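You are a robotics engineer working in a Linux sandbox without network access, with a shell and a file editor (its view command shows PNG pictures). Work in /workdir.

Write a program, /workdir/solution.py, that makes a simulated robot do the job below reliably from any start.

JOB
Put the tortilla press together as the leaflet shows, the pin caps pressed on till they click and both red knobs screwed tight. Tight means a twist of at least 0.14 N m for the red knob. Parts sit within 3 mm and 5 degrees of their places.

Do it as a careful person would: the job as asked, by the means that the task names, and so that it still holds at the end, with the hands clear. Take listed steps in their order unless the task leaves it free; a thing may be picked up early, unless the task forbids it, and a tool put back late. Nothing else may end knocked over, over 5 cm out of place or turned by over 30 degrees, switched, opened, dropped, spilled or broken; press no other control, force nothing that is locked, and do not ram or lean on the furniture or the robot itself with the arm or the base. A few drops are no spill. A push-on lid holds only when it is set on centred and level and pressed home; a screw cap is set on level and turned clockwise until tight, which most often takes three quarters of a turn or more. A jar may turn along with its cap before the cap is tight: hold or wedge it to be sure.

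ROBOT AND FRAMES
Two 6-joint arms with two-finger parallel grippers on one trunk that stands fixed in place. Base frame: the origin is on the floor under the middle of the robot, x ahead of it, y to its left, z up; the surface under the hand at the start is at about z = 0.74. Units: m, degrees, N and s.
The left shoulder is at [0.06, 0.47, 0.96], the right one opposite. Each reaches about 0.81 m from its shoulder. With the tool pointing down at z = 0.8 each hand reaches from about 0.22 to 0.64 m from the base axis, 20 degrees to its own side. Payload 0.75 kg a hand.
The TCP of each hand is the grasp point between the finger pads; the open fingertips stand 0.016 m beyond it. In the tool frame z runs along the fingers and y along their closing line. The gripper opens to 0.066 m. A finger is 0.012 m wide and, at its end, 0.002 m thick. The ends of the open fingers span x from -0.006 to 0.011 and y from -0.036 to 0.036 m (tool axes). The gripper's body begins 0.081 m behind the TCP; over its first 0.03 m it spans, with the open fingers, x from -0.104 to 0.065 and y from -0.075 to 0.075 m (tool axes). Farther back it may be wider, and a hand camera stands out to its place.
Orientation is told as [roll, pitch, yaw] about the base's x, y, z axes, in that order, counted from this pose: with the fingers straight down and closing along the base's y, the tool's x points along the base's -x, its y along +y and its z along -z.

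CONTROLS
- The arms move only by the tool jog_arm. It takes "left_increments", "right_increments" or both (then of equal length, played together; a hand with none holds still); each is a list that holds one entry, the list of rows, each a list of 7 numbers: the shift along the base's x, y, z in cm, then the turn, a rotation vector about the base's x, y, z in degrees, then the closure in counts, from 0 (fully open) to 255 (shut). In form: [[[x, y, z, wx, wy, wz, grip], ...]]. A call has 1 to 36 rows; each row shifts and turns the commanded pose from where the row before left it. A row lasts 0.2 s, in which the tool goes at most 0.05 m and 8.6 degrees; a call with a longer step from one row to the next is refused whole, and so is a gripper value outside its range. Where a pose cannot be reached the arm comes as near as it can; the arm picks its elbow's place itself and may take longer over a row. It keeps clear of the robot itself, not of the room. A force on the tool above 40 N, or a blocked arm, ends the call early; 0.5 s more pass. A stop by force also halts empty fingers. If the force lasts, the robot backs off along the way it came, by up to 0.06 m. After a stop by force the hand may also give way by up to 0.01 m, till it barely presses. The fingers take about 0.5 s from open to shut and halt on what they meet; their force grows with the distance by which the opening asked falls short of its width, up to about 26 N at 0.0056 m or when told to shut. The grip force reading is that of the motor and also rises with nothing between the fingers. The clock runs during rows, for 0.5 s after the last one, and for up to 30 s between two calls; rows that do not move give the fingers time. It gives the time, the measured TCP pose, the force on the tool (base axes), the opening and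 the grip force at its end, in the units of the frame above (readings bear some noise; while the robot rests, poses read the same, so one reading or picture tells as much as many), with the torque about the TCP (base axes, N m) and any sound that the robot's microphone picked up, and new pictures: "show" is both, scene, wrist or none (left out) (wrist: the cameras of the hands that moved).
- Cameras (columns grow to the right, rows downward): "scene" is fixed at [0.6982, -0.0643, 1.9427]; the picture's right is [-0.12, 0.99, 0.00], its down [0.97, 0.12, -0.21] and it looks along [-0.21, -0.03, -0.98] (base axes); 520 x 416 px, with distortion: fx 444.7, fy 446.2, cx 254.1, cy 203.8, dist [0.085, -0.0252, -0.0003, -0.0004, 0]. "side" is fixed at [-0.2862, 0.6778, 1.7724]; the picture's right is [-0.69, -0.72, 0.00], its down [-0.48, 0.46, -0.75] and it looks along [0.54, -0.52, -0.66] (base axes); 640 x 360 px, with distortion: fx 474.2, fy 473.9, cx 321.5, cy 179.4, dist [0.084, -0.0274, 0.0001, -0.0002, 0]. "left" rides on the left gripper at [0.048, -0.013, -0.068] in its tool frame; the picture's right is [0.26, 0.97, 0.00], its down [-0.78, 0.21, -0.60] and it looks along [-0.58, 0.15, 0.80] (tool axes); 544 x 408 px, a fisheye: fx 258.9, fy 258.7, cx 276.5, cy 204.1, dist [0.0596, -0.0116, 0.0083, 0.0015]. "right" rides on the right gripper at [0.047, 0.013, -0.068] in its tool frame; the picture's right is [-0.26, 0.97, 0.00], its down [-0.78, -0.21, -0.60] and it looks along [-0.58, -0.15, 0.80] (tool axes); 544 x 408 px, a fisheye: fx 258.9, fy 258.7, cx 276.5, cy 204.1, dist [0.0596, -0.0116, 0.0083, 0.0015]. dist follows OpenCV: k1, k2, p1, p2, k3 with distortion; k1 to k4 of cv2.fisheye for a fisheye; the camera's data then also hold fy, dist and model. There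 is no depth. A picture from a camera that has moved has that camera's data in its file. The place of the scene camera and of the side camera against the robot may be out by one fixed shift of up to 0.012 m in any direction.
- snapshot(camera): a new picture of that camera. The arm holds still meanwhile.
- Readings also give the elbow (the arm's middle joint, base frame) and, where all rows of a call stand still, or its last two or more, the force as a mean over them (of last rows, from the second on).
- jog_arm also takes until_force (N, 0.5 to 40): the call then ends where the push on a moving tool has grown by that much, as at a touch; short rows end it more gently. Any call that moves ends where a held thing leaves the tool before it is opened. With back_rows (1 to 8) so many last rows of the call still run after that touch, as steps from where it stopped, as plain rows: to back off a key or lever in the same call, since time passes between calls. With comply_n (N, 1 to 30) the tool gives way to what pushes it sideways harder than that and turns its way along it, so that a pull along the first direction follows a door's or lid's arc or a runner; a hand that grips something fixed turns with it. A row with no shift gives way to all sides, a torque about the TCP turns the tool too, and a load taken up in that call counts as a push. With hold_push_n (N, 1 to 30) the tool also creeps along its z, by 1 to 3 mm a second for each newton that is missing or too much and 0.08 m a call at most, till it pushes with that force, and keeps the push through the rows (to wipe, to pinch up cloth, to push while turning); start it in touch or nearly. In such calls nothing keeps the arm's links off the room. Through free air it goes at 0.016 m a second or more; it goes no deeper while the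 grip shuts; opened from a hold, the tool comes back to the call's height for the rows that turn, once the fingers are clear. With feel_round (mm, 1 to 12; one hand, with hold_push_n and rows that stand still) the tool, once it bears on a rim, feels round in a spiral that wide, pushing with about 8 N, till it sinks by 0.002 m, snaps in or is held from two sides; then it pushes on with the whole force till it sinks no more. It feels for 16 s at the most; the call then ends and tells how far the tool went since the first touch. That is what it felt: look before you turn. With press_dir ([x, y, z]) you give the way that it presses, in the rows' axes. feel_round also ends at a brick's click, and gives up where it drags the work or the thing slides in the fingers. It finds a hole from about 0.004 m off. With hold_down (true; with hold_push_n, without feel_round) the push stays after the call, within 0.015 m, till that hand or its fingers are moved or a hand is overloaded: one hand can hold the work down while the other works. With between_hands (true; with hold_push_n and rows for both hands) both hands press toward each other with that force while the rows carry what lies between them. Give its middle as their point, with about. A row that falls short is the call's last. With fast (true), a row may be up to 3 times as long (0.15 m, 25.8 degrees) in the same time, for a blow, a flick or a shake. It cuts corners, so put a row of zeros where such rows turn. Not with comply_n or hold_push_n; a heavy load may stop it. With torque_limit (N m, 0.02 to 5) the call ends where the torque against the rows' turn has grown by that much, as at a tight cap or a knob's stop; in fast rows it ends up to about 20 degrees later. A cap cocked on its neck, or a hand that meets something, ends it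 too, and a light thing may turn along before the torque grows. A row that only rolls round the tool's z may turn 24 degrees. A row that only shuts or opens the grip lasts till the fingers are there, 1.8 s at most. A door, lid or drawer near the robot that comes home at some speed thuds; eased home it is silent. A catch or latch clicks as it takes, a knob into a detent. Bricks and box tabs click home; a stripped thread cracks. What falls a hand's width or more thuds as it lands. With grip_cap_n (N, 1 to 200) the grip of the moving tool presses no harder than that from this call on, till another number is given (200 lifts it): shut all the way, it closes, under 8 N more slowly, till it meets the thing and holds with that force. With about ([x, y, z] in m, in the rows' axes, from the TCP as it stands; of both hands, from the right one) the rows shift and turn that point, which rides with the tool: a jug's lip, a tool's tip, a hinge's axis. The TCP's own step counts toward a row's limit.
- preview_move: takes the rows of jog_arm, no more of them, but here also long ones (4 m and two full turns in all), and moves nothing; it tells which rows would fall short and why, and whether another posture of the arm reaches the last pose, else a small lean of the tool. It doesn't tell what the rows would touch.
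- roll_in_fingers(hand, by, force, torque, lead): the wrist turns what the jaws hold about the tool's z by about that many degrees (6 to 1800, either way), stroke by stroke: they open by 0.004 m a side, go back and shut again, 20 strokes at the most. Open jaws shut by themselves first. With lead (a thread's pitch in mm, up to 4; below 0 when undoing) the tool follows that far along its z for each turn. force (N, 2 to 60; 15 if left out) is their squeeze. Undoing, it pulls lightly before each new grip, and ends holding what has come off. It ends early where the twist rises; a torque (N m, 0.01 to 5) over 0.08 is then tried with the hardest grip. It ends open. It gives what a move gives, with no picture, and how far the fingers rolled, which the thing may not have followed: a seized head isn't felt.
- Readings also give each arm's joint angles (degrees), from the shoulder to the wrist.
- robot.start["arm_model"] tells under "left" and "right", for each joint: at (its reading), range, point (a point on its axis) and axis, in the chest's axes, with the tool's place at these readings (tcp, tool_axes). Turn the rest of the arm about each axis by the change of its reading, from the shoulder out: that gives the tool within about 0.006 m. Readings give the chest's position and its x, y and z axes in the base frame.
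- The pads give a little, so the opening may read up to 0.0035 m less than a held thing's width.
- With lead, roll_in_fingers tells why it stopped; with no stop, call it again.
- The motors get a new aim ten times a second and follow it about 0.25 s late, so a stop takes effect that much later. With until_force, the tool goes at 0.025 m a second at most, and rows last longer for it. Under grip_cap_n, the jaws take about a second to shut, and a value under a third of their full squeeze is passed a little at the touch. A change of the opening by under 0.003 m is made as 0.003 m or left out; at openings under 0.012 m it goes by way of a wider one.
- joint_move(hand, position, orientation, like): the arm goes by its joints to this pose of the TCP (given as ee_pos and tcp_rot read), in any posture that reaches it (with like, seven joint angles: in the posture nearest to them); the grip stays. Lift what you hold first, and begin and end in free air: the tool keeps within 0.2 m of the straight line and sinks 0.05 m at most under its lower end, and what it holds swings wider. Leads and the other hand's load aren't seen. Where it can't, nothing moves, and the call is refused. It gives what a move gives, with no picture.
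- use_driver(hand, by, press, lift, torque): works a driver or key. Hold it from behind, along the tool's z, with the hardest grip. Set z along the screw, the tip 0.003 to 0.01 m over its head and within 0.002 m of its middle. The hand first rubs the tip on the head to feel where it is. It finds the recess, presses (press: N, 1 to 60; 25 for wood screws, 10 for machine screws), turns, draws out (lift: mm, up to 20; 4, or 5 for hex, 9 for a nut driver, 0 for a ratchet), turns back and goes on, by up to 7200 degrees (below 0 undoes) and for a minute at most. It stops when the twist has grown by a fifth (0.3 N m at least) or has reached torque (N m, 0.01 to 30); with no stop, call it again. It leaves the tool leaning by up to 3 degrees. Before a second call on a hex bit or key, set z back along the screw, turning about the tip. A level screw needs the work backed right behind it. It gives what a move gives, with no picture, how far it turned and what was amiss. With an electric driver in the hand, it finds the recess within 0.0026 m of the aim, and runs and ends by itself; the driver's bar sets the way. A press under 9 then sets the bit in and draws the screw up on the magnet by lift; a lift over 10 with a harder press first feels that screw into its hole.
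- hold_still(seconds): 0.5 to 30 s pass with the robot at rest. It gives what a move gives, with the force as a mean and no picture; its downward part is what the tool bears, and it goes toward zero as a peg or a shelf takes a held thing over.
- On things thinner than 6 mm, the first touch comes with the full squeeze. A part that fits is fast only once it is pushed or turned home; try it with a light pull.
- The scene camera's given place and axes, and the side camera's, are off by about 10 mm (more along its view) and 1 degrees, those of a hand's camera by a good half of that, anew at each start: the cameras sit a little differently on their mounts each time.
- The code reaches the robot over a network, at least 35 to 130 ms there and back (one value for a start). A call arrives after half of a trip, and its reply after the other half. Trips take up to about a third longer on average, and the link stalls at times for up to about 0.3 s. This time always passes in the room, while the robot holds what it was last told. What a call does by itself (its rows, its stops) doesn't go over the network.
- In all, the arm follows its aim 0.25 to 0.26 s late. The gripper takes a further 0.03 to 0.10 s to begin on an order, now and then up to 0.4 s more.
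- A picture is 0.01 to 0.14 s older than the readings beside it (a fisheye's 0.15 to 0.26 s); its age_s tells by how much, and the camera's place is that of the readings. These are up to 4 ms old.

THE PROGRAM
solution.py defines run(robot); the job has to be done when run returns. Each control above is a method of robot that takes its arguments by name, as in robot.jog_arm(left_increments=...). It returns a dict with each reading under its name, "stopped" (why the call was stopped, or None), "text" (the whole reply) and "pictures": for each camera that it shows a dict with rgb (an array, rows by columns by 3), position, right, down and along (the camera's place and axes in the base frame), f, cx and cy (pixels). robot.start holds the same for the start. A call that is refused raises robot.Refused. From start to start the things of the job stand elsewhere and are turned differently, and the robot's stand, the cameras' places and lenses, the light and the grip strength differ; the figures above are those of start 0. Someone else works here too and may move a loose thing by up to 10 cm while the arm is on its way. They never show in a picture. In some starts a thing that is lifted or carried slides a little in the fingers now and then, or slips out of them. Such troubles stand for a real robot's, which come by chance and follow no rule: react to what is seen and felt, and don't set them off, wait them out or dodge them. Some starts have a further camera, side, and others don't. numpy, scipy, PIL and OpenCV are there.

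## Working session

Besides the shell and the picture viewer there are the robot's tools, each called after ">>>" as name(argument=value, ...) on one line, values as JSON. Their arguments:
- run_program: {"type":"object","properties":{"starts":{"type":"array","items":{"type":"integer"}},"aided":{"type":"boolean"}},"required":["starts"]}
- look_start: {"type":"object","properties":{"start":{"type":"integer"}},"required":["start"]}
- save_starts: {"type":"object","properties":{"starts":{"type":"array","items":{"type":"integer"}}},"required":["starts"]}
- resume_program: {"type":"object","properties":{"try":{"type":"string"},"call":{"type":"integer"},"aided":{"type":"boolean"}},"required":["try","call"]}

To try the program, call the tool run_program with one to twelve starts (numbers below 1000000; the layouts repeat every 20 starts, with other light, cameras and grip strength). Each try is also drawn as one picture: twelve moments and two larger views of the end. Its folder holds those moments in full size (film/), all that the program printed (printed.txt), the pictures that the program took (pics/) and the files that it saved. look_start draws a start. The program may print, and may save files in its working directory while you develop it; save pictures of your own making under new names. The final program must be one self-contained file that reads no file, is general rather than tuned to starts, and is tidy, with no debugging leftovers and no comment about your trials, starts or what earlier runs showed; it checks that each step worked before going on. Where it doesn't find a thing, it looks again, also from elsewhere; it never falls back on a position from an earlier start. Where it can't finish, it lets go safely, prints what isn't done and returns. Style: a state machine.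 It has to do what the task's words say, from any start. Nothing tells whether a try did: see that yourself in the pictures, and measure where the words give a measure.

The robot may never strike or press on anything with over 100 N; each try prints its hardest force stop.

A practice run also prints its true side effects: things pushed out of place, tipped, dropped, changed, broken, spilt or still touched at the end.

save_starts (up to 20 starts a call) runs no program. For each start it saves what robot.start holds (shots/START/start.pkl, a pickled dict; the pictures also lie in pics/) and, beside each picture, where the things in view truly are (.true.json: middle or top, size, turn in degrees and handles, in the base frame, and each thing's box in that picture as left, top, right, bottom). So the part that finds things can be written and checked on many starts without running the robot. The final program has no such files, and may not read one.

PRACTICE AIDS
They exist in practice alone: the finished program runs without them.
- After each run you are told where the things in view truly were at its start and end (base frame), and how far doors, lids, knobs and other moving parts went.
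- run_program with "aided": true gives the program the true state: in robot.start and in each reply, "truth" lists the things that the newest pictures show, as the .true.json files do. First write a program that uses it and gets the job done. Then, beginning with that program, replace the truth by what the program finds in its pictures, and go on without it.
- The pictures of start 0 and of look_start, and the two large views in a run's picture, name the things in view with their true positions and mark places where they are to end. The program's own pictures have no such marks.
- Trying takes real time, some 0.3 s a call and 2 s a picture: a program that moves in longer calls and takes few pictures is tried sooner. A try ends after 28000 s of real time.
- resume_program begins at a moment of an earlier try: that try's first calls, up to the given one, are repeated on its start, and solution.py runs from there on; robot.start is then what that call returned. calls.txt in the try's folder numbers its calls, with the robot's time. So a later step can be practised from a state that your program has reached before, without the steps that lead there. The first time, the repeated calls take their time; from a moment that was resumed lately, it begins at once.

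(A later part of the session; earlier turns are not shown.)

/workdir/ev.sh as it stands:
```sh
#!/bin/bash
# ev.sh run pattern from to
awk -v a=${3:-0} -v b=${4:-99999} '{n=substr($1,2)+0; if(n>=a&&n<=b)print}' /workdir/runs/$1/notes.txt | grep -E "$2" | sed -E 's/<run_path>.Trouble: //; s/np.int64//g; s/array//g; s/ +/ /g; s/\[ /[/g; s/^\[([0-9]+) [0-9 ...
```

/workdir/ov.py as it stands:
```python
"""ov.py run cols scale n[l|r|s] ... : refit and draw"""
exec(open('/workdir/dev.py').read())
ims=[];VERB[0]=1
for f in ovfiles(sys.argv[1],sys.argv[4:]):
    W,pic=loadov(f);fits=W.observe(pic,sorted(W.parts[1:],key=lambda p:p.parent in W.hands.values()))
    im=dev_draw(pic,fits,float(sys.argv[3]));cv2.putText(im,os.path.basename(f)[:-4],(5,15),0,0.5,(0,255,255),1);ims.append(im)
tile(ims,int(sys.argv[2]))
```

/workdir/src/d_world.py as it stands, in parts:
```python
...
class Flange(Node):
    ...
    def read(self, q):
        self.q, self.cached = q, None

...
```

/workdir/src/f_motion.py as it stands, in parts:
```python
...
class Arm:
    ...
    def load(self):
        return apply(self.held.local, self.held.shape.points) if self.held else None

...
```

```bash
cd /workdir; ./ev.sh 024_start10 "examined|left tall|left short" ; ./ev.sh 024_start10 "align|gate|watch" 641 664; ./ev.sh 024_start10 "TROUBLE|gate|left lever|down|lower" 812 2000 | head -30; python3 ov.py 024_start10 2 1.0 655l 655r
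```

```text
42 look left tall:0.99/113/2.3 knob:0.91/18/0.5
44 look left tall:0.95/151/1.1
52 look left tall:0.95/190/0.3
54 look left tall:0.97/192/0.1
146 left short at [0.4 -0.3 0.2] rot [-0. 0. -0.3] lead [0.4 -0.3 0.2]
187 left short at [0.2 -0.2 0.1] rot [-0. -0. -0.] lead [0.2 -0.2 0.1]
191 look left tall:0.89/95/1.4
193 look left tall:0.88/118/1.4
227 left tall at [-0.1 0.2 0.4] rot [0. 0. -0.2] lead [-0.1 0.2 0.4]
287 left tall at [-0.1 0.2 0.1] rot [-0.1 0. -0. ] lead [-0.1 0.2 0.1]
292 examined short upright at [-0.1 0.2 0.6] rot [0.1 0. -0.2] lead [-0.1 0.2 0.6]
292 examined short upright at [0. -0.7 0.4] rot [-0.1 0. -0.3] lead [0. -0.7 0.4]
561 examined tall upright at [-0.1 0.6 0.5] rot [-0.2 0.1 -0.7] lead [-0.1 0.6 0.5]
561 examined tall upright at [0.3 -0.3 0.4] rot [-0.1 0.1 0.1] lead [0.3 -0.3 0.4]
643 watch right 18.9
645 align lever 0 13.5 [0.621 2.522 -12.267 1.029 0.795 0.244] []
647 align lever 1 1.3 [0.455 -0.118 -0.064 0.996 -0.238 -0.077] []
648 align lever 0 6.4 [0.576 -0.054 -16.446 1.165 -0.27 -0.09 ] []
652 align lever 1 0.7 [0.324 0.331 -0.421 0.191 0.272 -0.138] []
655 gate at [-0.3 -0.1 28.2] rot [0.2 3. -0. ] lead [0.5 -0. 34.7]
657 align lever 0 1.5 [-0.945 0.316 -1.447 0.027 0.195 -0.332] []
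664 gate at [0.1 0.1 28.6] rot [0. 2.8 -0.1] lead [0.9 0.4 34.7]
814 look left lever:0.98/184/0.5
816 look left lever:0.93/183/1.2
838 gate at [-0.9 1.5 28.6] rot [0.6 0.3 -0. ] lead [-0.8 1.4 29.3]
847 gate at [-0.5 1.7 28.6] rot [0.6 2.7 -0.2] lead [0.2 1.9 34.5]
856 gate at [0.3 0.4 26.5] rot [0. 3.1 -0.2] lead [1.1 0.8 33.3]
865 gate at [-1.1 1.1 26.4] rot [0.3 3.7 -0.2] lead [0. 1.5 34.4]
872 TROUBLE the lever doesn't go between its uprights ['fit', 'fit_bar', 'pass_gate']
876 look left lever:0.86/183/1.2
878 look left lever:0.90/173/1.0
883 look left lever:0.94/203/1.2
912 gate at [-0.3 -0.5 27.3] rot [0.2 0. -0.2] lead [-0.3 -0.1 27.4]
914 lower at [0.4 -1. 11.8] rot [-0.3 0.1 -0.3] lead [0.4 -0.3 12.1]
925 down at [-0.8 0.4 3.1] rot [0.4 0.2 0.1] lead [-0.8 -0. 3.4]
926 down at [-0.8 0.2 3.1] rot [0.3 0.2 0.1] lead [-0.7 -0. 3.6]
930 left lever at [-3.1 2.7 0.1] rot [-0. -0. 0.2] lead [-3.1 2.3 0.1]
931 left lever at [-3. 2.7 0.3] rot [0. -0. 0.1] lead [-3. 2.4 0.2]
963 down at [-0.1 -0.8 2.4] rot [-0.2 0.4 0.4] lead [-0. -1.6 3.3]
964 down at [-0.1 -0.7 2.4] rot [-0.2 0.3 0.4] lead [-0. -1.6 3.1]
968 left lever at [2.8 -1.5 0.2] rot [0. -0. 0.7] lead [2.8 -3. 0.2]
969 left lever at [2.2 -1.3 0.6] rot [0. 0. 0.6] lead [2.2 -2.6 0.6]
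989 down at [-0.2 0.9 0.9] rot [0.2 0.1 -0.1] lead [-0.2 1. 1. ]
990 down at [-0.2 0.9 0.9] rot [0.1 0.1 -0. ] lead [-0.2 0.9 1.1]
994 left lever at [-5.2 -0.4 0.2] rot [0. 0. -0.3] lead [-5.2 0.1 0.3]
995 left lever at [-4.4 -0.3 0.7] rot [0. 0.1 -0.3] lead [-4.4 0.3 0.9]
1019 down at [0.3 0.6 0.8] rot [0.2 -0. 0. ] lead [0.3 0.5 0.8]
1020 down at [0.2 0.5 0.7] rot [-0.1 -0. -0.1] lead [0.2 0.6 0.6]
1024 left lever at [1.5 0.1 0.1] rot [-0. 0. 0.2] lead [1.5 -0.3 0.1]
1025 left lever at [3. 0.3 0.2] rot [0. 0. 0.1] lead [3. 0. 0.2]
1044 down at [0.4 0.7 1.3] rot [0.1 0. -0.1] lead [0.4 1. 1.4]
1045 down at [0.2 0.5 1.1] rot [0. 0.2 -0. ] lead [0.2 0.5 1.4]
```

View /workdir/v/a.png

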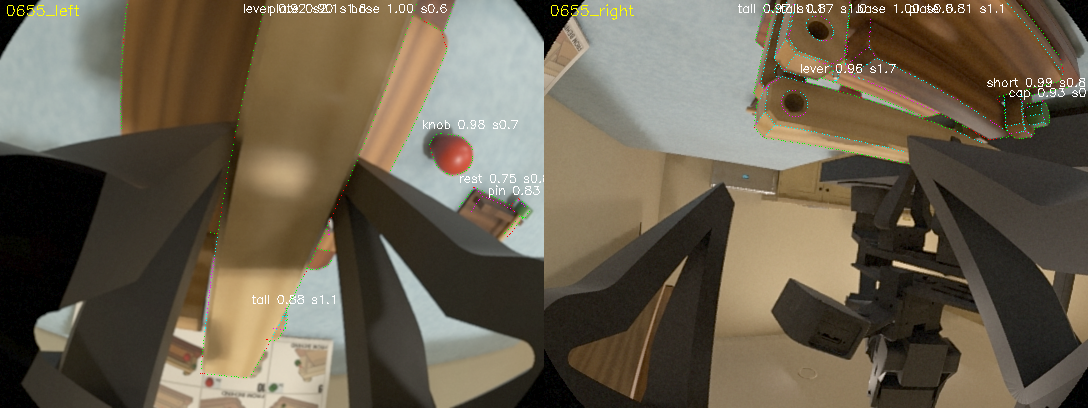

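```bash
cd /workdir; sed -n '95,275p' src/c_vision.py; python3 -c "
import json;d=json.load(open('shots/0/pics/000_scene.true.json')) if 0 else None
import glob;f=glob.glob('/workdir/shots/0/**/*scene*.true.json',recursive=True)[0];print(open(f).read()[:400])"
```

```text
        if len(near):
            t = shape.cast(-C[:3, 3] @ C[:3, :3], rays[near] @ C[:3, :3])
            closer = t < best[near]
            best[near[closer]], who[near[closer]] = t[closer], k
    return best, who


class Edges:
    """The edges of a shape that should show in a picture, each with the brightness steps found across it."""

    def __init__(self, picture, shape, C, others, spacing=3.0, limit=450):
        self.picture, self.shape = picture, shape
        origin = -C[:3, 3] @ C[:3, :3]
        sight = shape.P - origin
        far = norm(sight, axis=1)
        sight /= far[:, None]
        a, b = np.sum(sight * shape.A, 1), np.sum(sight * shape.B, 1)
        rim = (a < 0) != (b < 0)
        length = picture.focal[0] * shape.step / far * np.sqrt(np.maximum(1 - np.sum(sight * shape.T, 1) ** 2, 0))
        use = (rim | ((np.maximum(a, b) < -0.12) & ~shape.smooth)) & (shape.rank < length / spacing)
        use[use] = picture.shows(picture.project(apply(C, shape.P[use])))
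        use = np.flatnonzero(use)
        use = np.sort(use[np.argsort(shape.rank[use] / length[use])[:2 * limit]])
        out = unit(shape.A[use] + shape.B[use])
        along = np.where(shape.smooth[use, None], unit(np.cross(out, sight[use])), shape.T[use])
        side = unit(np.cross(along, sight[use]))
        side *= np.where(np.sum(side * out, 1) < 0, -1, 1)[:, None]
        points, side = apply(C, shape.P[use]), side @ C[:3, :3].T
        pixel = far[use, None] / picture.focal[0]
        clear = shape.cast(origin, unit(shape.P[use] + 2e-4 * out - origin)) > far[use] - 5e-4
        scene = [(shape, C)] + others
        outer, behind = cast_all(scene, unit(points + 1.5 * pixel * side))
        inner = cast_all(others, unit(points - 1.5 * pixel * side))[0]
        keep = clear & (inner > far[use] - 0.001) & ((outer > far[use] - 0.002) | (behind == 0))
        keep &= np.cumsum(keep) * 0.618034 % 1 < limit / max(keep.sum(), 1)
        alike = np.array([s.material == shape.material for s, _ in scene] + [False])
        self.index, self.side = use[keep], side[keep]
        self.points, self.rim = shape.P[self.index], rim[self.index]
        self.colour, self.mark = shape.colour[self.index], shape.mark[self.index]
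        self.free = self.rim & (behind[keep] < 0) & ~self.mark
        self.strong = self.rim & ~self.mark & (~alike[behind[keep]] | (self.colour != WOOD) & (behind[keep] > 0))
        self.along = along[keep] @ C[:3, :3].T
        self.count = len(self.index)

    def linearise(self, C):
        points = apply(C, self.points)
        uv = self.picture.project(points)
        slope = np.stack([(self.picture.project(points + 1e-6 * e) - uv) * 1e6 for e in np.eye(3)], 2)
        tangent = unit(np.einsum("nij,nj->ni", slope, self.along))
        normal = np.c_[-tangent[:, 1], tangent[:, 0]]
        normal *= np.where(np.einsum("ni,nij,nj->n", normal, slope, self.side) < 0, -1, 1)[:, None]
        push = np.einsum("ni,nij->nj", normal, slope)
        self.uv, self.normal, self.tangent = uv, normal, tangent
        self.J = np.c_[push, np.cross(points - C[:3, 3], push)]

    def scan(self, reach, keep=4):
        """Find the likeliest steps within `reach` pixels to either side of each edge point."""
        picture = self.picture
        step = 0.5 if reach < 12 else 1.0
        offsets = np.arange(-math.ceil(reach) - 4, math.ceil(reach) + 4.01, step)
        grid = self.uv[:, None] + offsets[None, :, None] * self.normal[:, None]
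        rgb = sum(sample(picture.rgb, grid + k * self.tangent[:, None]) for k in (-1.2, 0, 1.2)) / 3
        own = np.zeros(grid.shape[:2], np.float32)
        for colour in np.unique(self.colour):
            own[self.colour == colour] = sample(picture.insides[colour], grid[self.colour == colour])
        cloth, valid = sample(picture.maps[CLOTH], grid), sample(picture.valid, grid)
        one = round(1 / step)

        def at(values, shift):
            return values[:, 3 * one + shift:values.shape[1] - 3 * one + shift]

        def change(shift):
            after, before = at(rgb, shift + one), at(rgb, shift - one)
            return norm(after - before, axis=2), after + before

        (left, _), (rise, level), (right, _) = change(-1), change(0), change(1)
        contrast = rise / np.sqrt(ramp(level.mean(2), -20, 240))
        inside = np.maximum(at(own, -2 * one), at(own, -3 * one))
        plausible = np.where(self.mark[:, None], 1, 0.1 + 0.9 * np.where(self.rim[:, None], inside,
                                                                         np.maximum(inside, at(own, 2 * one))))
        outside = np.maximum(at(cloth, 2 * one), at(cloth, 3 * one))
        weight = np.where(self.free[:, None], 0.45 + 0.55 * outside, np.where(self.strong, 0.8, 0.5)[:, None])
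        weight = weight * plausible * ramp(contrast, 5, 24) * (rise >= np.maximum(left, right)) * (at(valid, 0) > 0.99)
        best = np.argsort(-weight, axis=1)[:, :keep]
        left, rise, right, self.weight = (np.take_along_axis(v, best, 1) for v in (left, rise, right, weight))
        shift = np.clip((left - right) / np.minimum(left - 2 * rise + right, -1e-6) / 2, -0.5, 0.5)
        self.offset = offsets[best + 3 * one] + shift * step
        middle = len(offsets) // 2
        self.seen = valid[:, middle] > 0.99
        self.lit = 0.2 + 0.8 * ramp(rgb[:, middle - 3 * one:middle + 3 * one].max((1, 2)), 55, 100)

    def search(self, cover, reach, rng):
        """The twist within the given covariance that lays the edges on the most steps."""
        root = np.linalg.cholesky(cover + 1e-14 * np.eye(6))
        thin = slice(None, None, 1 + self.count // 160)
        G, offset, weight = self.J[thin] @ root, self.offset[thin], self.weight[thin]
        values, axes = np.linalg.eigh(G.T @ G / len(G))
        tries, blur = rng.normal(size=(1200, 6)) * 1.3, max(reach / 5, 0.8)
        tries[0] = 0
        while True:
            bins = np.arange(-reach - blur, reach + 1.5 * blur, blur / 2)
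            table = (weight[:, None] * np.exp(-0.5 * ((bins[:, None] - offset[:, None]) / blur) ** 2)).max(2)
            table[:, [0, -1]] = 0
            cells = np.clip(np.rint((tries @ G.T - bins[0]) / (blur / 2)), 0, len(bins) - 1).astype(int)
            score = table[np.arange(len(G)), cells].mean(1) - 0.004 * np.sum(tries * tries, 1)
            elite = tries[np.argsort(-score)[:12]]
            if blur < 0.85:
                return root @ elite[0]
            scale = np.minimum(0.6 * blur / np.sqrt(np.maximum(values, 1e-9)), 0.7)
            tries = np.vstack([elite, np.repeat(elite, 50, 0) + (rng.normal(size=(600, 6)) * scale) @ axes.T])
            blur = max(blur * 0.65, 0.8)

    def settle(self, start, cover, before):
        """Robust least squares from the twist `start`; `before` is how far the pose has left its prior already."""
        prior, d = np.linalg.inv(cover + 1e-14 * np.eye(6)), start
        J = np.c_[self.J, self.rim]
        for width in (1.6, 1.2, 1.0, 0.9):
            miss = self.offset - (self.J @ d)[:, None]
            fit = self.weight / (1 + (miss / width) ** 2) ** 2
            pick = np.argmax(fit, 1)[:, None]
            self.miss, w, self.found = (np.take_along_axis(v, pick, 1)[:, 0] for v in (miss, fit, self.weight))
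            w = w * 5 / max(1, w.sum() / 40)
            H, g = J.T @ (w[:, None] * J), J.T @ (w * self.miss)
            swell = H[:6, 6] / (H[6, 6] + 1 / 0.25 ** 2)
            H, g = H[:6, :6] - np.outer(swell, H[6, :6]), g[:6] - swell * g[6]
            move = np.linalg.solve(H + prior, g - prior @ (before + d))
            d, g = d + move, g - H @ move
        self.H, self.g = H, g
        self.good = (np.abs(self.miss) < 1.1) * ramp(self.found, 0.1, 0.4)
        judged = self.strong & self.seen
        self.support = float(np.maximum(self.good, self.lit)[judged].sum())
        self.quality = float(self.good[judged].sum() / max(self.support, 1))
        across = self.normal * (self.good * judged)[:, None]
        self.cornered = np.linalg.eigvalsh(across.T @ across)[0] > 4
        self.score = float(np.sum((self.good - 0.5) * self.seen * np.where(self.strong, 1, 0.5)))
        return d


def fit_shape(picture, shape, C, cover, others, rng):
    """Fit a shape's pose C in the camera's frame, known within `cover`. Returns the pose and its edges, or None."""
    start, edges = C, None
    for attempt in range(4):
        edges = Edges(picture, shape, C, others)
        if edges.strong.sum() < 8:
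            return None
        edges.linearise(C)
        scatter = math.sqrt(np.percentile(np.einsum("ni,ij,nj->n", edges.J, cover, edges.J), 85))
        reach = min(3 * scatter + 1.5, 70) if attempt == 0 else min(3 * scatter + 1.5, 2.5 + 0.25 * moved)
        edges.scan(reach, 4 if reach < 15 else 7)
        shrink = min(1.0, reach / (3 * scatter)) ** 2
        guess = edges.search(cover * shrink, reach, rng) if reach > 3 else np.zeros(6)
        d = edges.settle(guess, cover, twist_to(start, C))
        C, moved = nudged(C, d), np.percentile(np.abs(edges.J @ d), 90)
        if moved < 2.5:
            break
    return C, edges


def mark_contrast(picture, shape, C, scene):
    """How clearly the shape's holes look dark and its studs grey, summed over those in view."""
    total = 0.0
    marks = [(centre, normal, 2.8, 9.0, True) for centre, normal, _, _ in shape.holes]
    marks += [(np.append(v.mean(0)[:2], v[:, 2].min() + 0.002) * 1000, Z, 1.0, 8.0, False)
              for v, colour in zip(shape.pieces, shape.colours) if colour == OTHER]
    for centre, normal, inner, outer, hole in marks:
        ring = unit(lathe([(0, 1)], int(np.argmax(np.abs(normal))), sides=8))
        points = apply(C, (centre + np.vstack([ring * inner, ring * outer])) / 1000)
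        far, uv = norm(points, axis=1), picture.project(points)
        facing = -unit(points[0]) @ C[:3, :3] @ normal
        pixels = picture.focal[0] * (0.007 * facing if hole else 0.004) / far[0]
        if pixels > 2 and picture.shows(uv).all() and (cast_all(scene, unit(points))[0] > far - 0.003).all():
            rgb = sample(picture.rgb, uv[None])[0] + 10
            value = rgb.max(1) if hole else rgb[:, 0] / rgb[:, 2]
            total += min(pixels / 5, 1) * (1 - value[:8].mean() / np.median(value[8:]))
    return total


{"time_s": 0.0, "things": [{"name": "press base", "centre": [0.546, -0.049, 0.756], "size": [0.26, 0.18, 0.032], "yaw": -67.0, "tilt": 0, "foot_top_z": [0.74, 0.772], "box": [214, 202, 324, 292]}, {"name": "short upright", "centre": [0.366, 0.066, 0.781], "size": [0.03, 0.02, 0.082], "yaw": -24.0, "tilt": 0, "foot_top_z": [0.74, 0.822], "box": [315, 176, 324, 195]}, {"name": "tall upright", "centr
```

```bash
cd /workdir && ls && wc -l src/*.py && ls runs 2>/dev/null | tail -15
```

```text
a7.py
a7b.py
a7c.py
a8.py
a9.py
build.py
crop.py
dev.py
dry.py
e1.py
e2.py
e3.py
e4.py
e5.py
e6.py
e7.py
ed.py
ev.sh
ex_base.py
ex_log.py
fk.py
fk2.py
jl.py
kin.py
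lay.py
layouts.json
mock0.py
mont.py
nt.sh
ov.py
p1.py
p2.py
pics
resume.txt
runs
shots
solution.py
src
src_old5
src_old6
src_old7
start0
t1.py
t10.py
t11.py
t12.py
t13.py
t14.py
t15.py
t16.py
t17.py
t18.py
t19.py
t2.py
t20.py
t21.py
t22.py
t23.py
t24.py
t25.py
t26.py
t3.py
t4.py
t5.py
t6.py
t7.py
t8.py
t9.py
tp1.py
tp2.py
tr.sh
v
vis0.py
   178 src/a_geom.py
   208 src/b_shapes.py
   271 src/c_vision.py
   288 src/d_world.py
    89 src/dev_log.py
   224 src/e_search.py
   324 src/f_motion.py
   328 src/g_plan.py
   217 src/h_skills.py
   344 src/i_mount.py
   298 src/j_job.py
  2769 total
023_start7
023_start8
023_start9
024_start10
024_start11
024_start12
024_start13
024_start14
024_start15
024_start16
024_start17
024_start18
024_start19
024_start6
024_start7
```

```bash
cd /workdir && cat src/i_mount.py
```

```text
# ---------------------------------------------------------------- mounting the parts

# For each kind: the shift from which it is brought in, how far out it is just clear of its seat, how far out it can be
# left and still stay (all in mm), and the standard deviations (mm, degrees) by which it can move in its seat.
FITS = {
    "short": ((41, 0, 0), 40, 45, (4, 0.3, 0.2), (0.4, 0.5, 1)),
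    "tall": ((-41, 0, 0), 40, 45, (4, 0.3, 0.2), (0.4, 0.5, 1)),
    "plate": ((0, 0, 57), 35.5, 6, (3, 3, 0.2), (0.1, 0.1, 1.5)),
    "lever": ((0, 0, 40), 35.5, 6, (3, 3, 0.2), (0.1, 0.1, 1.5)),
    "pin": ((0, -93, 0), 93, 25, (2, 4, 0.4), (0.4, 0.01, 0.6)),
    "cap": ((0, 22, 0), 15.5, 7, (2, 3, 0.4), (0.4, 5, 0.6)),
    "knob": ((0, 0, 20), 13, 7.5, (0.3, 0.3, 2), (0.3, 0.3, 0.01)),
}
THREAD_PITCH, THREAD_TURNS = 0.001, 6
TIGHT = 0.25


class Seat:
    """Where a part of some kind belongs: its pose in the host's frame. `lead` is the point of the part that has to
    find its way in, and `needs` are the seats that it is joined to. It is `fast` once its part is pinned or tight."""

    def __init__(self, name, kind, host, place, yaw=0, lead=(0, 0, 0), sides=SIDES, needs=()):
        self.name, self.kind, self.host, self.sides, self.needs = name, kind, host, sides, needs
        self.local, self.lead = frame(np.array(place) / 1000, turn(Z, yaw)), np.array(lead) / 1000
        entry, mouth, stays, *play = FITS[kind]
        self.outward, self.play = unit(np.array(entry)), sigmas(*play)
        self.depth, self.mouth, self.stays = norm(entry) / 1000, mouth / 1000, stays / 1000
        self.part, self.done, self.inspected, self.fast = None, False, False, False

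    def pose(self, out=0.0, host=None):
        """The part's pose when it is `out` metres from home."""
        return (self.host.pose() if host is None else host) @ shifted(self.local, self.outward * out)

    def inward(self):
        return -self.host.pose()[:3, :3] @ self.outward

    def offset(self, part, point=np.zeros(3)):
        """How far a point of the part is from its place, in the host's frame."""
        return apply(inv(self.host.pose()) @ part.pose(), point) - apply(self.local, point)

    def out(self, part):
        return self.offset(part) @ self.outward

    def aside(self, part):
        return norm(self.offset(part) - self.out(part) * self.outward)

    def astray(self, point):
        """How far a point of the mounted part has slid from its place."""
        return norm(self.offset(self.part, point)[:2])

    def goal(self, part, out, rise=0.0):
        """The pose `out` metres from home that is turned most like the part."""
        poses = lifted(self.pose(out), rise) @ ALIKE[self.kind]
        return poses[np.argmax(np.einsum("nij,ij->n", poses[:, :3, :3], part.pose()[:3, :3]))]

    def tool(self, part, out, rise=0.0):
        """The pose of the hand that holds the part there."""
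        return self.goal(part, out, rise) @ inv(part.local)

    def station(self, world, host=None):
        home, entry = (self.pose(out, host) @ ALIKE[self.kind] for out in (0.003, self.depth))
        return Station(world, self.kind, np.stack([home, entry, lifted(entry, 0.025)], 1), sides=self.sides)


class Fitter(Skills):
    """How each kind of part is mounted. Each fit_ method begins with the part in a hand, before its seat or partly
    in it, ends with the hand open and drawn back, and tells whether the part is home."""

    def post_watcher(self, arm, seat):
        """Have the other hand's camera watch the held part's way in. Returns the cameras to use."""
        part, base = arm.held, self.base.pose()
        poses = [seat.goal(part, out) for out in (seat.depth + 0.01, seat.depth / 2, 0.0)]
        tools = [T @ inv(part.local) for T in poses]
        room = [(part.shape, T) for T in poses]
        room += [solid for T in (*tools, backed(tools[-1], 0.05)) for solid in self.world.arm_shapes(arm.side, T)]
        targets = [apply(poses[0], seat.lead), apply(poses[1], seat.lead), apply(poses[0], seat.lead * 0.6)]
        toward = (targets[0] - base[:3, 3]) @ base[:3, 0] * base[:3, 0] + Z * 0.08
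        if part.kind == "knob":
            room += [(PALM, seat.tool(part, 0.0) @ frame(R=turn(Z, a))) for a in range(0, 360, 45)]
            toward = Z * 0.3 - Y * arm.sign
        return SIDES if self.watch(targets, toward, [self.other(arm)], extra=room) else [arm.side]

    def line_up(self, arm, seat, cameras, rise=0.0, tolerance=0.001):
        """Bring the held part to where its way in begins, unless it is in already."""
        part = arm.held
        if seat.part is not part:
            self.align(arm, lambda: seat.goal(part, seat.depth + 0.004, 0.008), cameras, [part, seat.host], 0.003, tries=2)
            if seat.depth > seat.mouth + 0.01:
                self.align(arm, lambda: seat.goal(part, seat.mouth + 0.009), cameras, [part], 0.002, seat.lead, tries=1)
            self.align(arm, lambda: seat.goal(part, seat.mouth, rise), cameras, [part], tolerance, seat.lead, seat.inward())

    def feed(self, arm, seat, cameras, until, forces, step, rise=0.0, free_till=np.inf):
        """Push the held part along its way in till it is `until` from home; where it sticks, push harder, from the
        first of the two forces up to the second. It touches nothing while it is farther out than `free_till`."""
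        part, lift, (force, most), stalls = arm.held, 0.0, forces, 0
        while seat.out(part) > until + 0.0007 and force <= most and stalls < 2:
            out = seat.out(part)
            T, lead = seat.tool(part, max(out - step, until - 0.0005), rise + lift), apply(part.local, seat.lead)
            if out - step > free_till:
                arm.line(T, 0.004)
            else:
                arm.push(T, seat.inward() * force, lead)
                lift = np.clip(lift + 0.6 * (rise - seat.offset(part, seat.lead)[2]), -0.0012, 0.0012)
                self.world.loosen(self.base, sigmas((0.7, 0.7, 0), (0, 0, 0.2)))
            self.check_hold(arm)
            self.look(*cameras)
            note("feed %.1f" % force, dev_pose(seat, part), self.base.pose()[:2, 3] * 1000)  #D
            if out - seat.out(part) < 0.35 * min(step, out - until + 0.002):
                force, free_till, stalls = force + 0.5, np.inf, stalls + (seat.out(part) < until + 0.002)

    def set_down(self, arm, seat, out, force):
        """Lower the held part till it is `out` above its seat or sinks no more."""
        part = arm.held
        for extra in (0, 1.5, 3):
            before = seat.out(part)
            arm.push(seat.tool(part, out), -Z * (force + extra))
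            note("down", dev_pose(seat, part))  #D
            if seat.out(part) < out + 0.0008 or extra and before - seat.out(part) < 0.0002:
                break

    def seated_pose(self, seat, part):
        """The held part's pose in the host's frame, as far as the seat leaves it free to differ from home."""
        offset = twist_to(seat.goal(part, 0.0), part.pose()).reshape(2, 3) @ seat.host.pose()[:3, :3]
        return nudged(seat.local, offset.ravel() * (seat.play > sigmas(1, 1.2)))

    def leave(self, arm, seat, force=0.0):
        """Let go of the held part in its seat, still pushing it home with this force."""
        seat.part = part = arm.held
        self.release(arm, seat.host, self.seated_pose(seat, part), seat.play * 0.5 + sigmas(0.2, 0), seat.play, seat.inward() * force)
        self.sight(arm, part)
        note("left", part.kind, dev_pose(seat, part))  #D

    def touch_down(self, arm, seat):
        """Stand the held upright on the table before its slot: that tells its height better than the pictures do."""
        part, T, heights = arm.held, seat.tool(arm.held, seat.mouth, -0.002), []
        for force in (2.5, 3.5, 4.5):
            arm.push(T, -Z * force)
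            heights.append(arm.pose()[2, 3])
            note("touch", force, dev_pose(seat, part))  #D
            if len(heights) > 1 and heights[-2] - heights[-1] < 0.0003:
                break
        self.world.stands_level(part, self.base)
        arm.push(seat.tool(part, seat.mouth, 0.0008), np.zeros(3))

    def fit_upright(self, arm, seat):
        part = arm.held
        self.line_up(arm, seat, [arm.side], rise=0.003)
        if seat.part is not part:
            self.touch_down(arm, seat)
        self.feed(arm, seat, [arm.side], 0.0, (0.8, 2.9), 0.004, 0.0008)
        self.leave(arm, seat, 0.7)
        return seat.out(part) < 0.0015

    def pass_gate(self, arm, seat, cameras):
        """Lower the held bar's end between the tops of its uprights. If it lands on one, it tips in the fingers."""
        part = arm.held
        for _ in range(4):
            arm.line(seat.tool(part, seat.mouth - 0.009), 0.004, free=False)
            self.world.loosen(part, self.in_fingers(part, part.local, (0.2, 0.1, 0.2), (0.1, 1.5, 0.1)))
            self.look(*cameras)
            note("gate", dev_pose(seat, part))  #D
            if seat.offset(part, seat.lead)[2] < seat.mouth - 0.0065:
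                return
            arm.line(seat.tool(part, seat.mouth + 0.002), 0.004, free=False)
            self.align(arm, lambda: seat.goal(part, seat.mouth), cameras, [part], 0.0007, seat.lead, Z)
        raise Trouble(f"the {seat.name} doesn't go between its uprights")

    def fit_bar(self, arm, seat):
        """The plate or the lever: lowered between two uprights so that its hole lines up with theirs."""
        part, cameras = arm.held, self.post_watcher(arm, seat)
        self.line_up(arm, seat, cameras, tolerance=0.0007)
        if seat.part is not part:
            self.pass_gate(arm, seat, cameras)
            arm.line(seat.tool(part, 0.015), 0.004, free=False)
            self.look(*cameras)
            note("lower", dev_pose(seat, part))  #D
        self.align(arm, lambda: seat.goal(part, 0.004), cameras, [part], 0.0009, seat.lead, Z)
        if seat.offset(part, seat.lead)[2] > 0.009 or angle(seat.goal(part, 0.0), part.pose()) > 3:
            raise Trouble(f"the {seat.name} is caught on its way down")
        self.set_down(arm, seat, 0.0, 1.5)
        self.leave(arm, seat)
        self.look(*cameras)
        note("left", part.kind, dev_pose(seat, part))  #D
        return (seat.astray(seat.lead) < 0.0018 and seat.astray(np.zeros(3)) < 0.002
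                and seat.offset(part, seat.lead)[2] < 0.0025 and angle(seat.pose(), part.pose()) < 1.5)

    def fit_pin(self, arm, seat):
        pin, cameras = arm.held, self.post_watcher(arm, seat)
        self.line_up(arm, seat, cameras)
        self.feed(arm, seat, cameras, 0.002, (0.5, 4), 0.006, free_till=0.08)
        if seat.out(pin) > seat.stays:
            for joined in seat.needs:
                joined.inspected = False
            raise Trouble(f"the {seat.name} won't go through")
        self.leave(arm, seat, 0.7)
        return seat.out(pin) < 0.008

    def fit_cap(self, arm, seat):
        """The other hand takes the pin by its head, and the hands press toward each other till the cap clicks."""
        cap, helper, (pin_seat,) = arm.held, self.other(arm), seat.needs
        pin = pin_seat.part
        self.grab(helper, pin, *self.planner.hold(pin, [helper.side])[1:])
        self.feed(helper, pin_seat, [helper.side], 0.0008, (0.5, 2), 0.006)
        for _ in range(3):
            seat.local[0, 3] = pin_seat.local[0, 3] + pin_seat.offset(pin, pin_seat.lead)[0]
            self.line_up(arm, seat, SIDES, tolerance=0.0008)
            if self.press_on(arm, helper, seat):
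                for joined in (seat, pin_seat, *pin_seat.needs):
                    joined.done = joined.fast = True
                self.leave(arm, seat)
                self.leave(helper, pin_seat)
                return True
            seat.part = None
            arm.line(seat.tool(cap, seat.depth), 0.005, free=False)
            self.world.loosen(cap, cap.play * 0.25)
        raise Trouble(f"the {seat.name} won't click on")

    def press_on(self, arm, helper, seat):
        """Press the held cap and the held pin together, harder and harder. Tells whether the cap is on: if no click
        was heard, it has to stand a pull."""
        cap, pin, (pin_seat,) = arm.held, helper.held, seat.needs
        axis, bias = seat.inward(), -0.08 * Z - 0.02 * np.sign(seat.local[0, 3]) * self.base.pose()[:3, 0]
        if seat.part is not cap:
            arm.push(seat.tool(cap, 0.009 - pin_seat.out(pin)), axis * 0.3)
        anchor, track = pin_seat.tool(pin, pin_seat.out(pin)), seat.tool(cap, seat.out(cap))

        def gap():
            return seat.out(cap) + pin_seat.out(pin)

        def press(force, look=False):
            closed = ((arm.pose() - track) - (helper.pose() - anchor))[:3, 3] @ axis
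            self.rig.push({arm: (shifted(track, axis * closed), (bias + axis) * force), helper: (anchor, (bias - axis) * force)})
            if look:
                self.world.loosen(self.base, sigmas((2.5, 2.5, 0), (0, 0, 0.8)))
                self.look(*SIDES)
            note("press %.1f" % force, dev_pose(seat, cap), dev_pose(pin_seat, pin), self.base.pose()[:2, 3] * 1000)  #D

        self.rig.heard = ""
        for force in (1.5, 3, 4.5, 6, 7.5, 9, 11, 13, 15, 17, 19, 21, 23):
            press(force, force == 7.5)
            if self.rig.heard or force >= 7.5 and gap() > 0.0065:
                break
        clicked = bool(self.rig.heard)
        for share in (0.65, 0.3, 0.0):
            press(force * share, not share)
        if not clicked and gap() < 0.004:
            press(-4.0)
            clicked = gap() < 0.003
            press(0.0)
        return clicked and gap() < 0.004

    def fit_knob(self, arm, seat):
        knob, cameras = arm.held, self.post_watcher(arm, seat)
        fresh = seat.part is not knob
        self.line_up(arm, seat, cameras, tolerance=0.0008)
        if fresh:
            for out in (0.007, 0.004):
                self.set_down(arm, seat, out, 1.0)
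            self.look(*cameras)
            note("knob", dev_pose(seat, knob))  #D
            if seat.out(knob) > seat.stays:
                raise Trouble(f"the {seat.name} doesn't go over its stud")
        self.world.put(knob, seat.host, self.seated_pose(seat, knob), seat.play, seat.play)
        seat.part, arm.held = knob, None
        seat.fast = seat.fast or self.screw(arm, seat, THREAD_TURNS * 360 * fresh)
        if seat.fast:
            self.put_right(arm, seat, cameras)
        self.let_go(arm, 0.044)
        return seat.fast

    def put_right(self, arm, seat, cameras):
        """Screwing shifts the knob's host and the uprights that it is pinned to: lead them back by the knob."""
        bar, inward = seat.needs[0], seat.needs[0].needs[0].inward()
        arm.relax()
        arm.grip(0.0, most=8)
        for force in (0.5, 1.5, 2.5, 3.5, 4.5):
            for part in self.world.parts:
                if part.parent is self.base:
                    self.world.loosen(part, part.play * 0.3)
            self.world.loosen(self.base, sigmas((1, 1, 0), (0, 0, 0.3)))
            self.look(*cameras)
            slid = np.mean([upright.out(upright.part) for upright in bar.needs])
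            way = -self.base.pose()[:3, :3] @ bar.offset(bar.part, seat.local[:3, 3]) * (1, 1, 0)
            way += inward * np.clip(slid, 0.0003, 0.0015)
            note("put right %.1f" % force, way * 1000, "slid %.1f" % (slid * 1000), dev_pose(bar, bar.part), self.base.pose()[:2, 3] * 1000)  #D
            if norm(way) < 0.0011:
                return
            arm.push(shifted(arm.pose(), way), unit(way) * force)

    def over_stud(self, arm, seat):
        """The upright pose of the hand round the knob, with the knob's host where it belongs."""
        T = swung(arm.pose(), arm.pose()[:3, 2], -Z, np.zeros(3))
        return frame(apply(seat.needs[0].pose(), seat.local[:3, 3]) + Z * (seat.out(seat.part) + 0.035), T[:3, :3])

    def stroke(self, arm, seat, opening):
        """The angles of the last joint between which the open hand can turn round the knob."""
        angles, q = np.arange(-155, 156, 5), arm.solve(self.over_stud(arm, seat))
        postures = np.c_[np.tile(q[:5], (len(angles), 1)), np.radians(angles)]
        gaps = Obstacles(self.world, arm.side, [seat.part]).of_arm(postures, opening)
        clear = gaps >= min(0.003, np.percentile(gaps, 35))
        here = np.argmin(np.abs(angles - math.degrees(q[5])) + 1000 * ~clear)
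        blocked = np.r_[-1, np.flatnonzero(~clear), len(angles)]
        first, last = angles[blocked[blocked < here].max() + 1], angles[blocked[blocked > here].min() - 1]
        if not clear[here] or last - first < 30:
            raise Trouble(f"there is no room to turn the {seat.name}")
        return first, last

    def screw(self, arm, seat, slack):
        """Turn the knob, stroke by stroke, till it is tight. It should run freely for about `slack` degrees."""
        knob, opening, turned_by, idle = seat.part, 0.041, 0.0, [0.05] * 3
        first, last = self.stroke(arm, seat, opening)
        note("stroke", first, last)  #D
        while turned_by < (THREAD_TURNS + 3) * 360:
            arm.relax()
            arm.grip(opening)
            arm.roll(arm.solve(self.over_stud(arm, seat)), first, free=True)
            arm.settle(self.over_stud(arm, seat), 0.001, tries=3)
            arm.grip(0.0, most=20)
            if arm.width() < 0.028:
                raise Trouble(f"the {seat.name} isn't between the fingers")
            angle = first
            while angle < last:
                step = min(last - angle, 38 if turned_by < slack - 450 else 11)
                angle, turned_by = angle + step, turned_by + step
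                knob.local = shifted(knob.local, -Z * min(THREAD_PITCH * step / 360, max(seat.out(knob), 0)))
                arm.roll(arm.solve(self.over_stud(arm, seat)), angle, -Z * 2)
                idle.append(arm.twist())
                if arm.twist() > np.median(idle) + 0.1 and self.tighten(arm, seat, np.median(idle)):
                    note("tight after", turned_by)  #D
                    return True
            note("stroke done", turned_by, np.round(idle[-6:], 2), (apply(inv(seat.pose()), arm.pose()[:3, 3]) * 1000).round(1))  #D
        return False

    def tighten(self, arm, seat, idle):
        """Turn on in small steps with the full grip. Tells whether the twist rose far enough."""
        arm.grip(0.0)
        twists = [arm.twist() - idle]
        while max(twists) < TIGHT and len(twists) < (9 if twists[-1] > 0.1 else 3):
            arm.roll(arm.solve(self.over_stud(arm, seat)), math.degrees(arm.posture()[5]) + 3 + 7 * twists[-1], -Z * 2)
            twists.append(arm.twist() - idle)
        note("tighten", np.round(twists, 2), "idle %.2f" % idle)  #D
        return max(twists) > 0.8 * TIGHT
```

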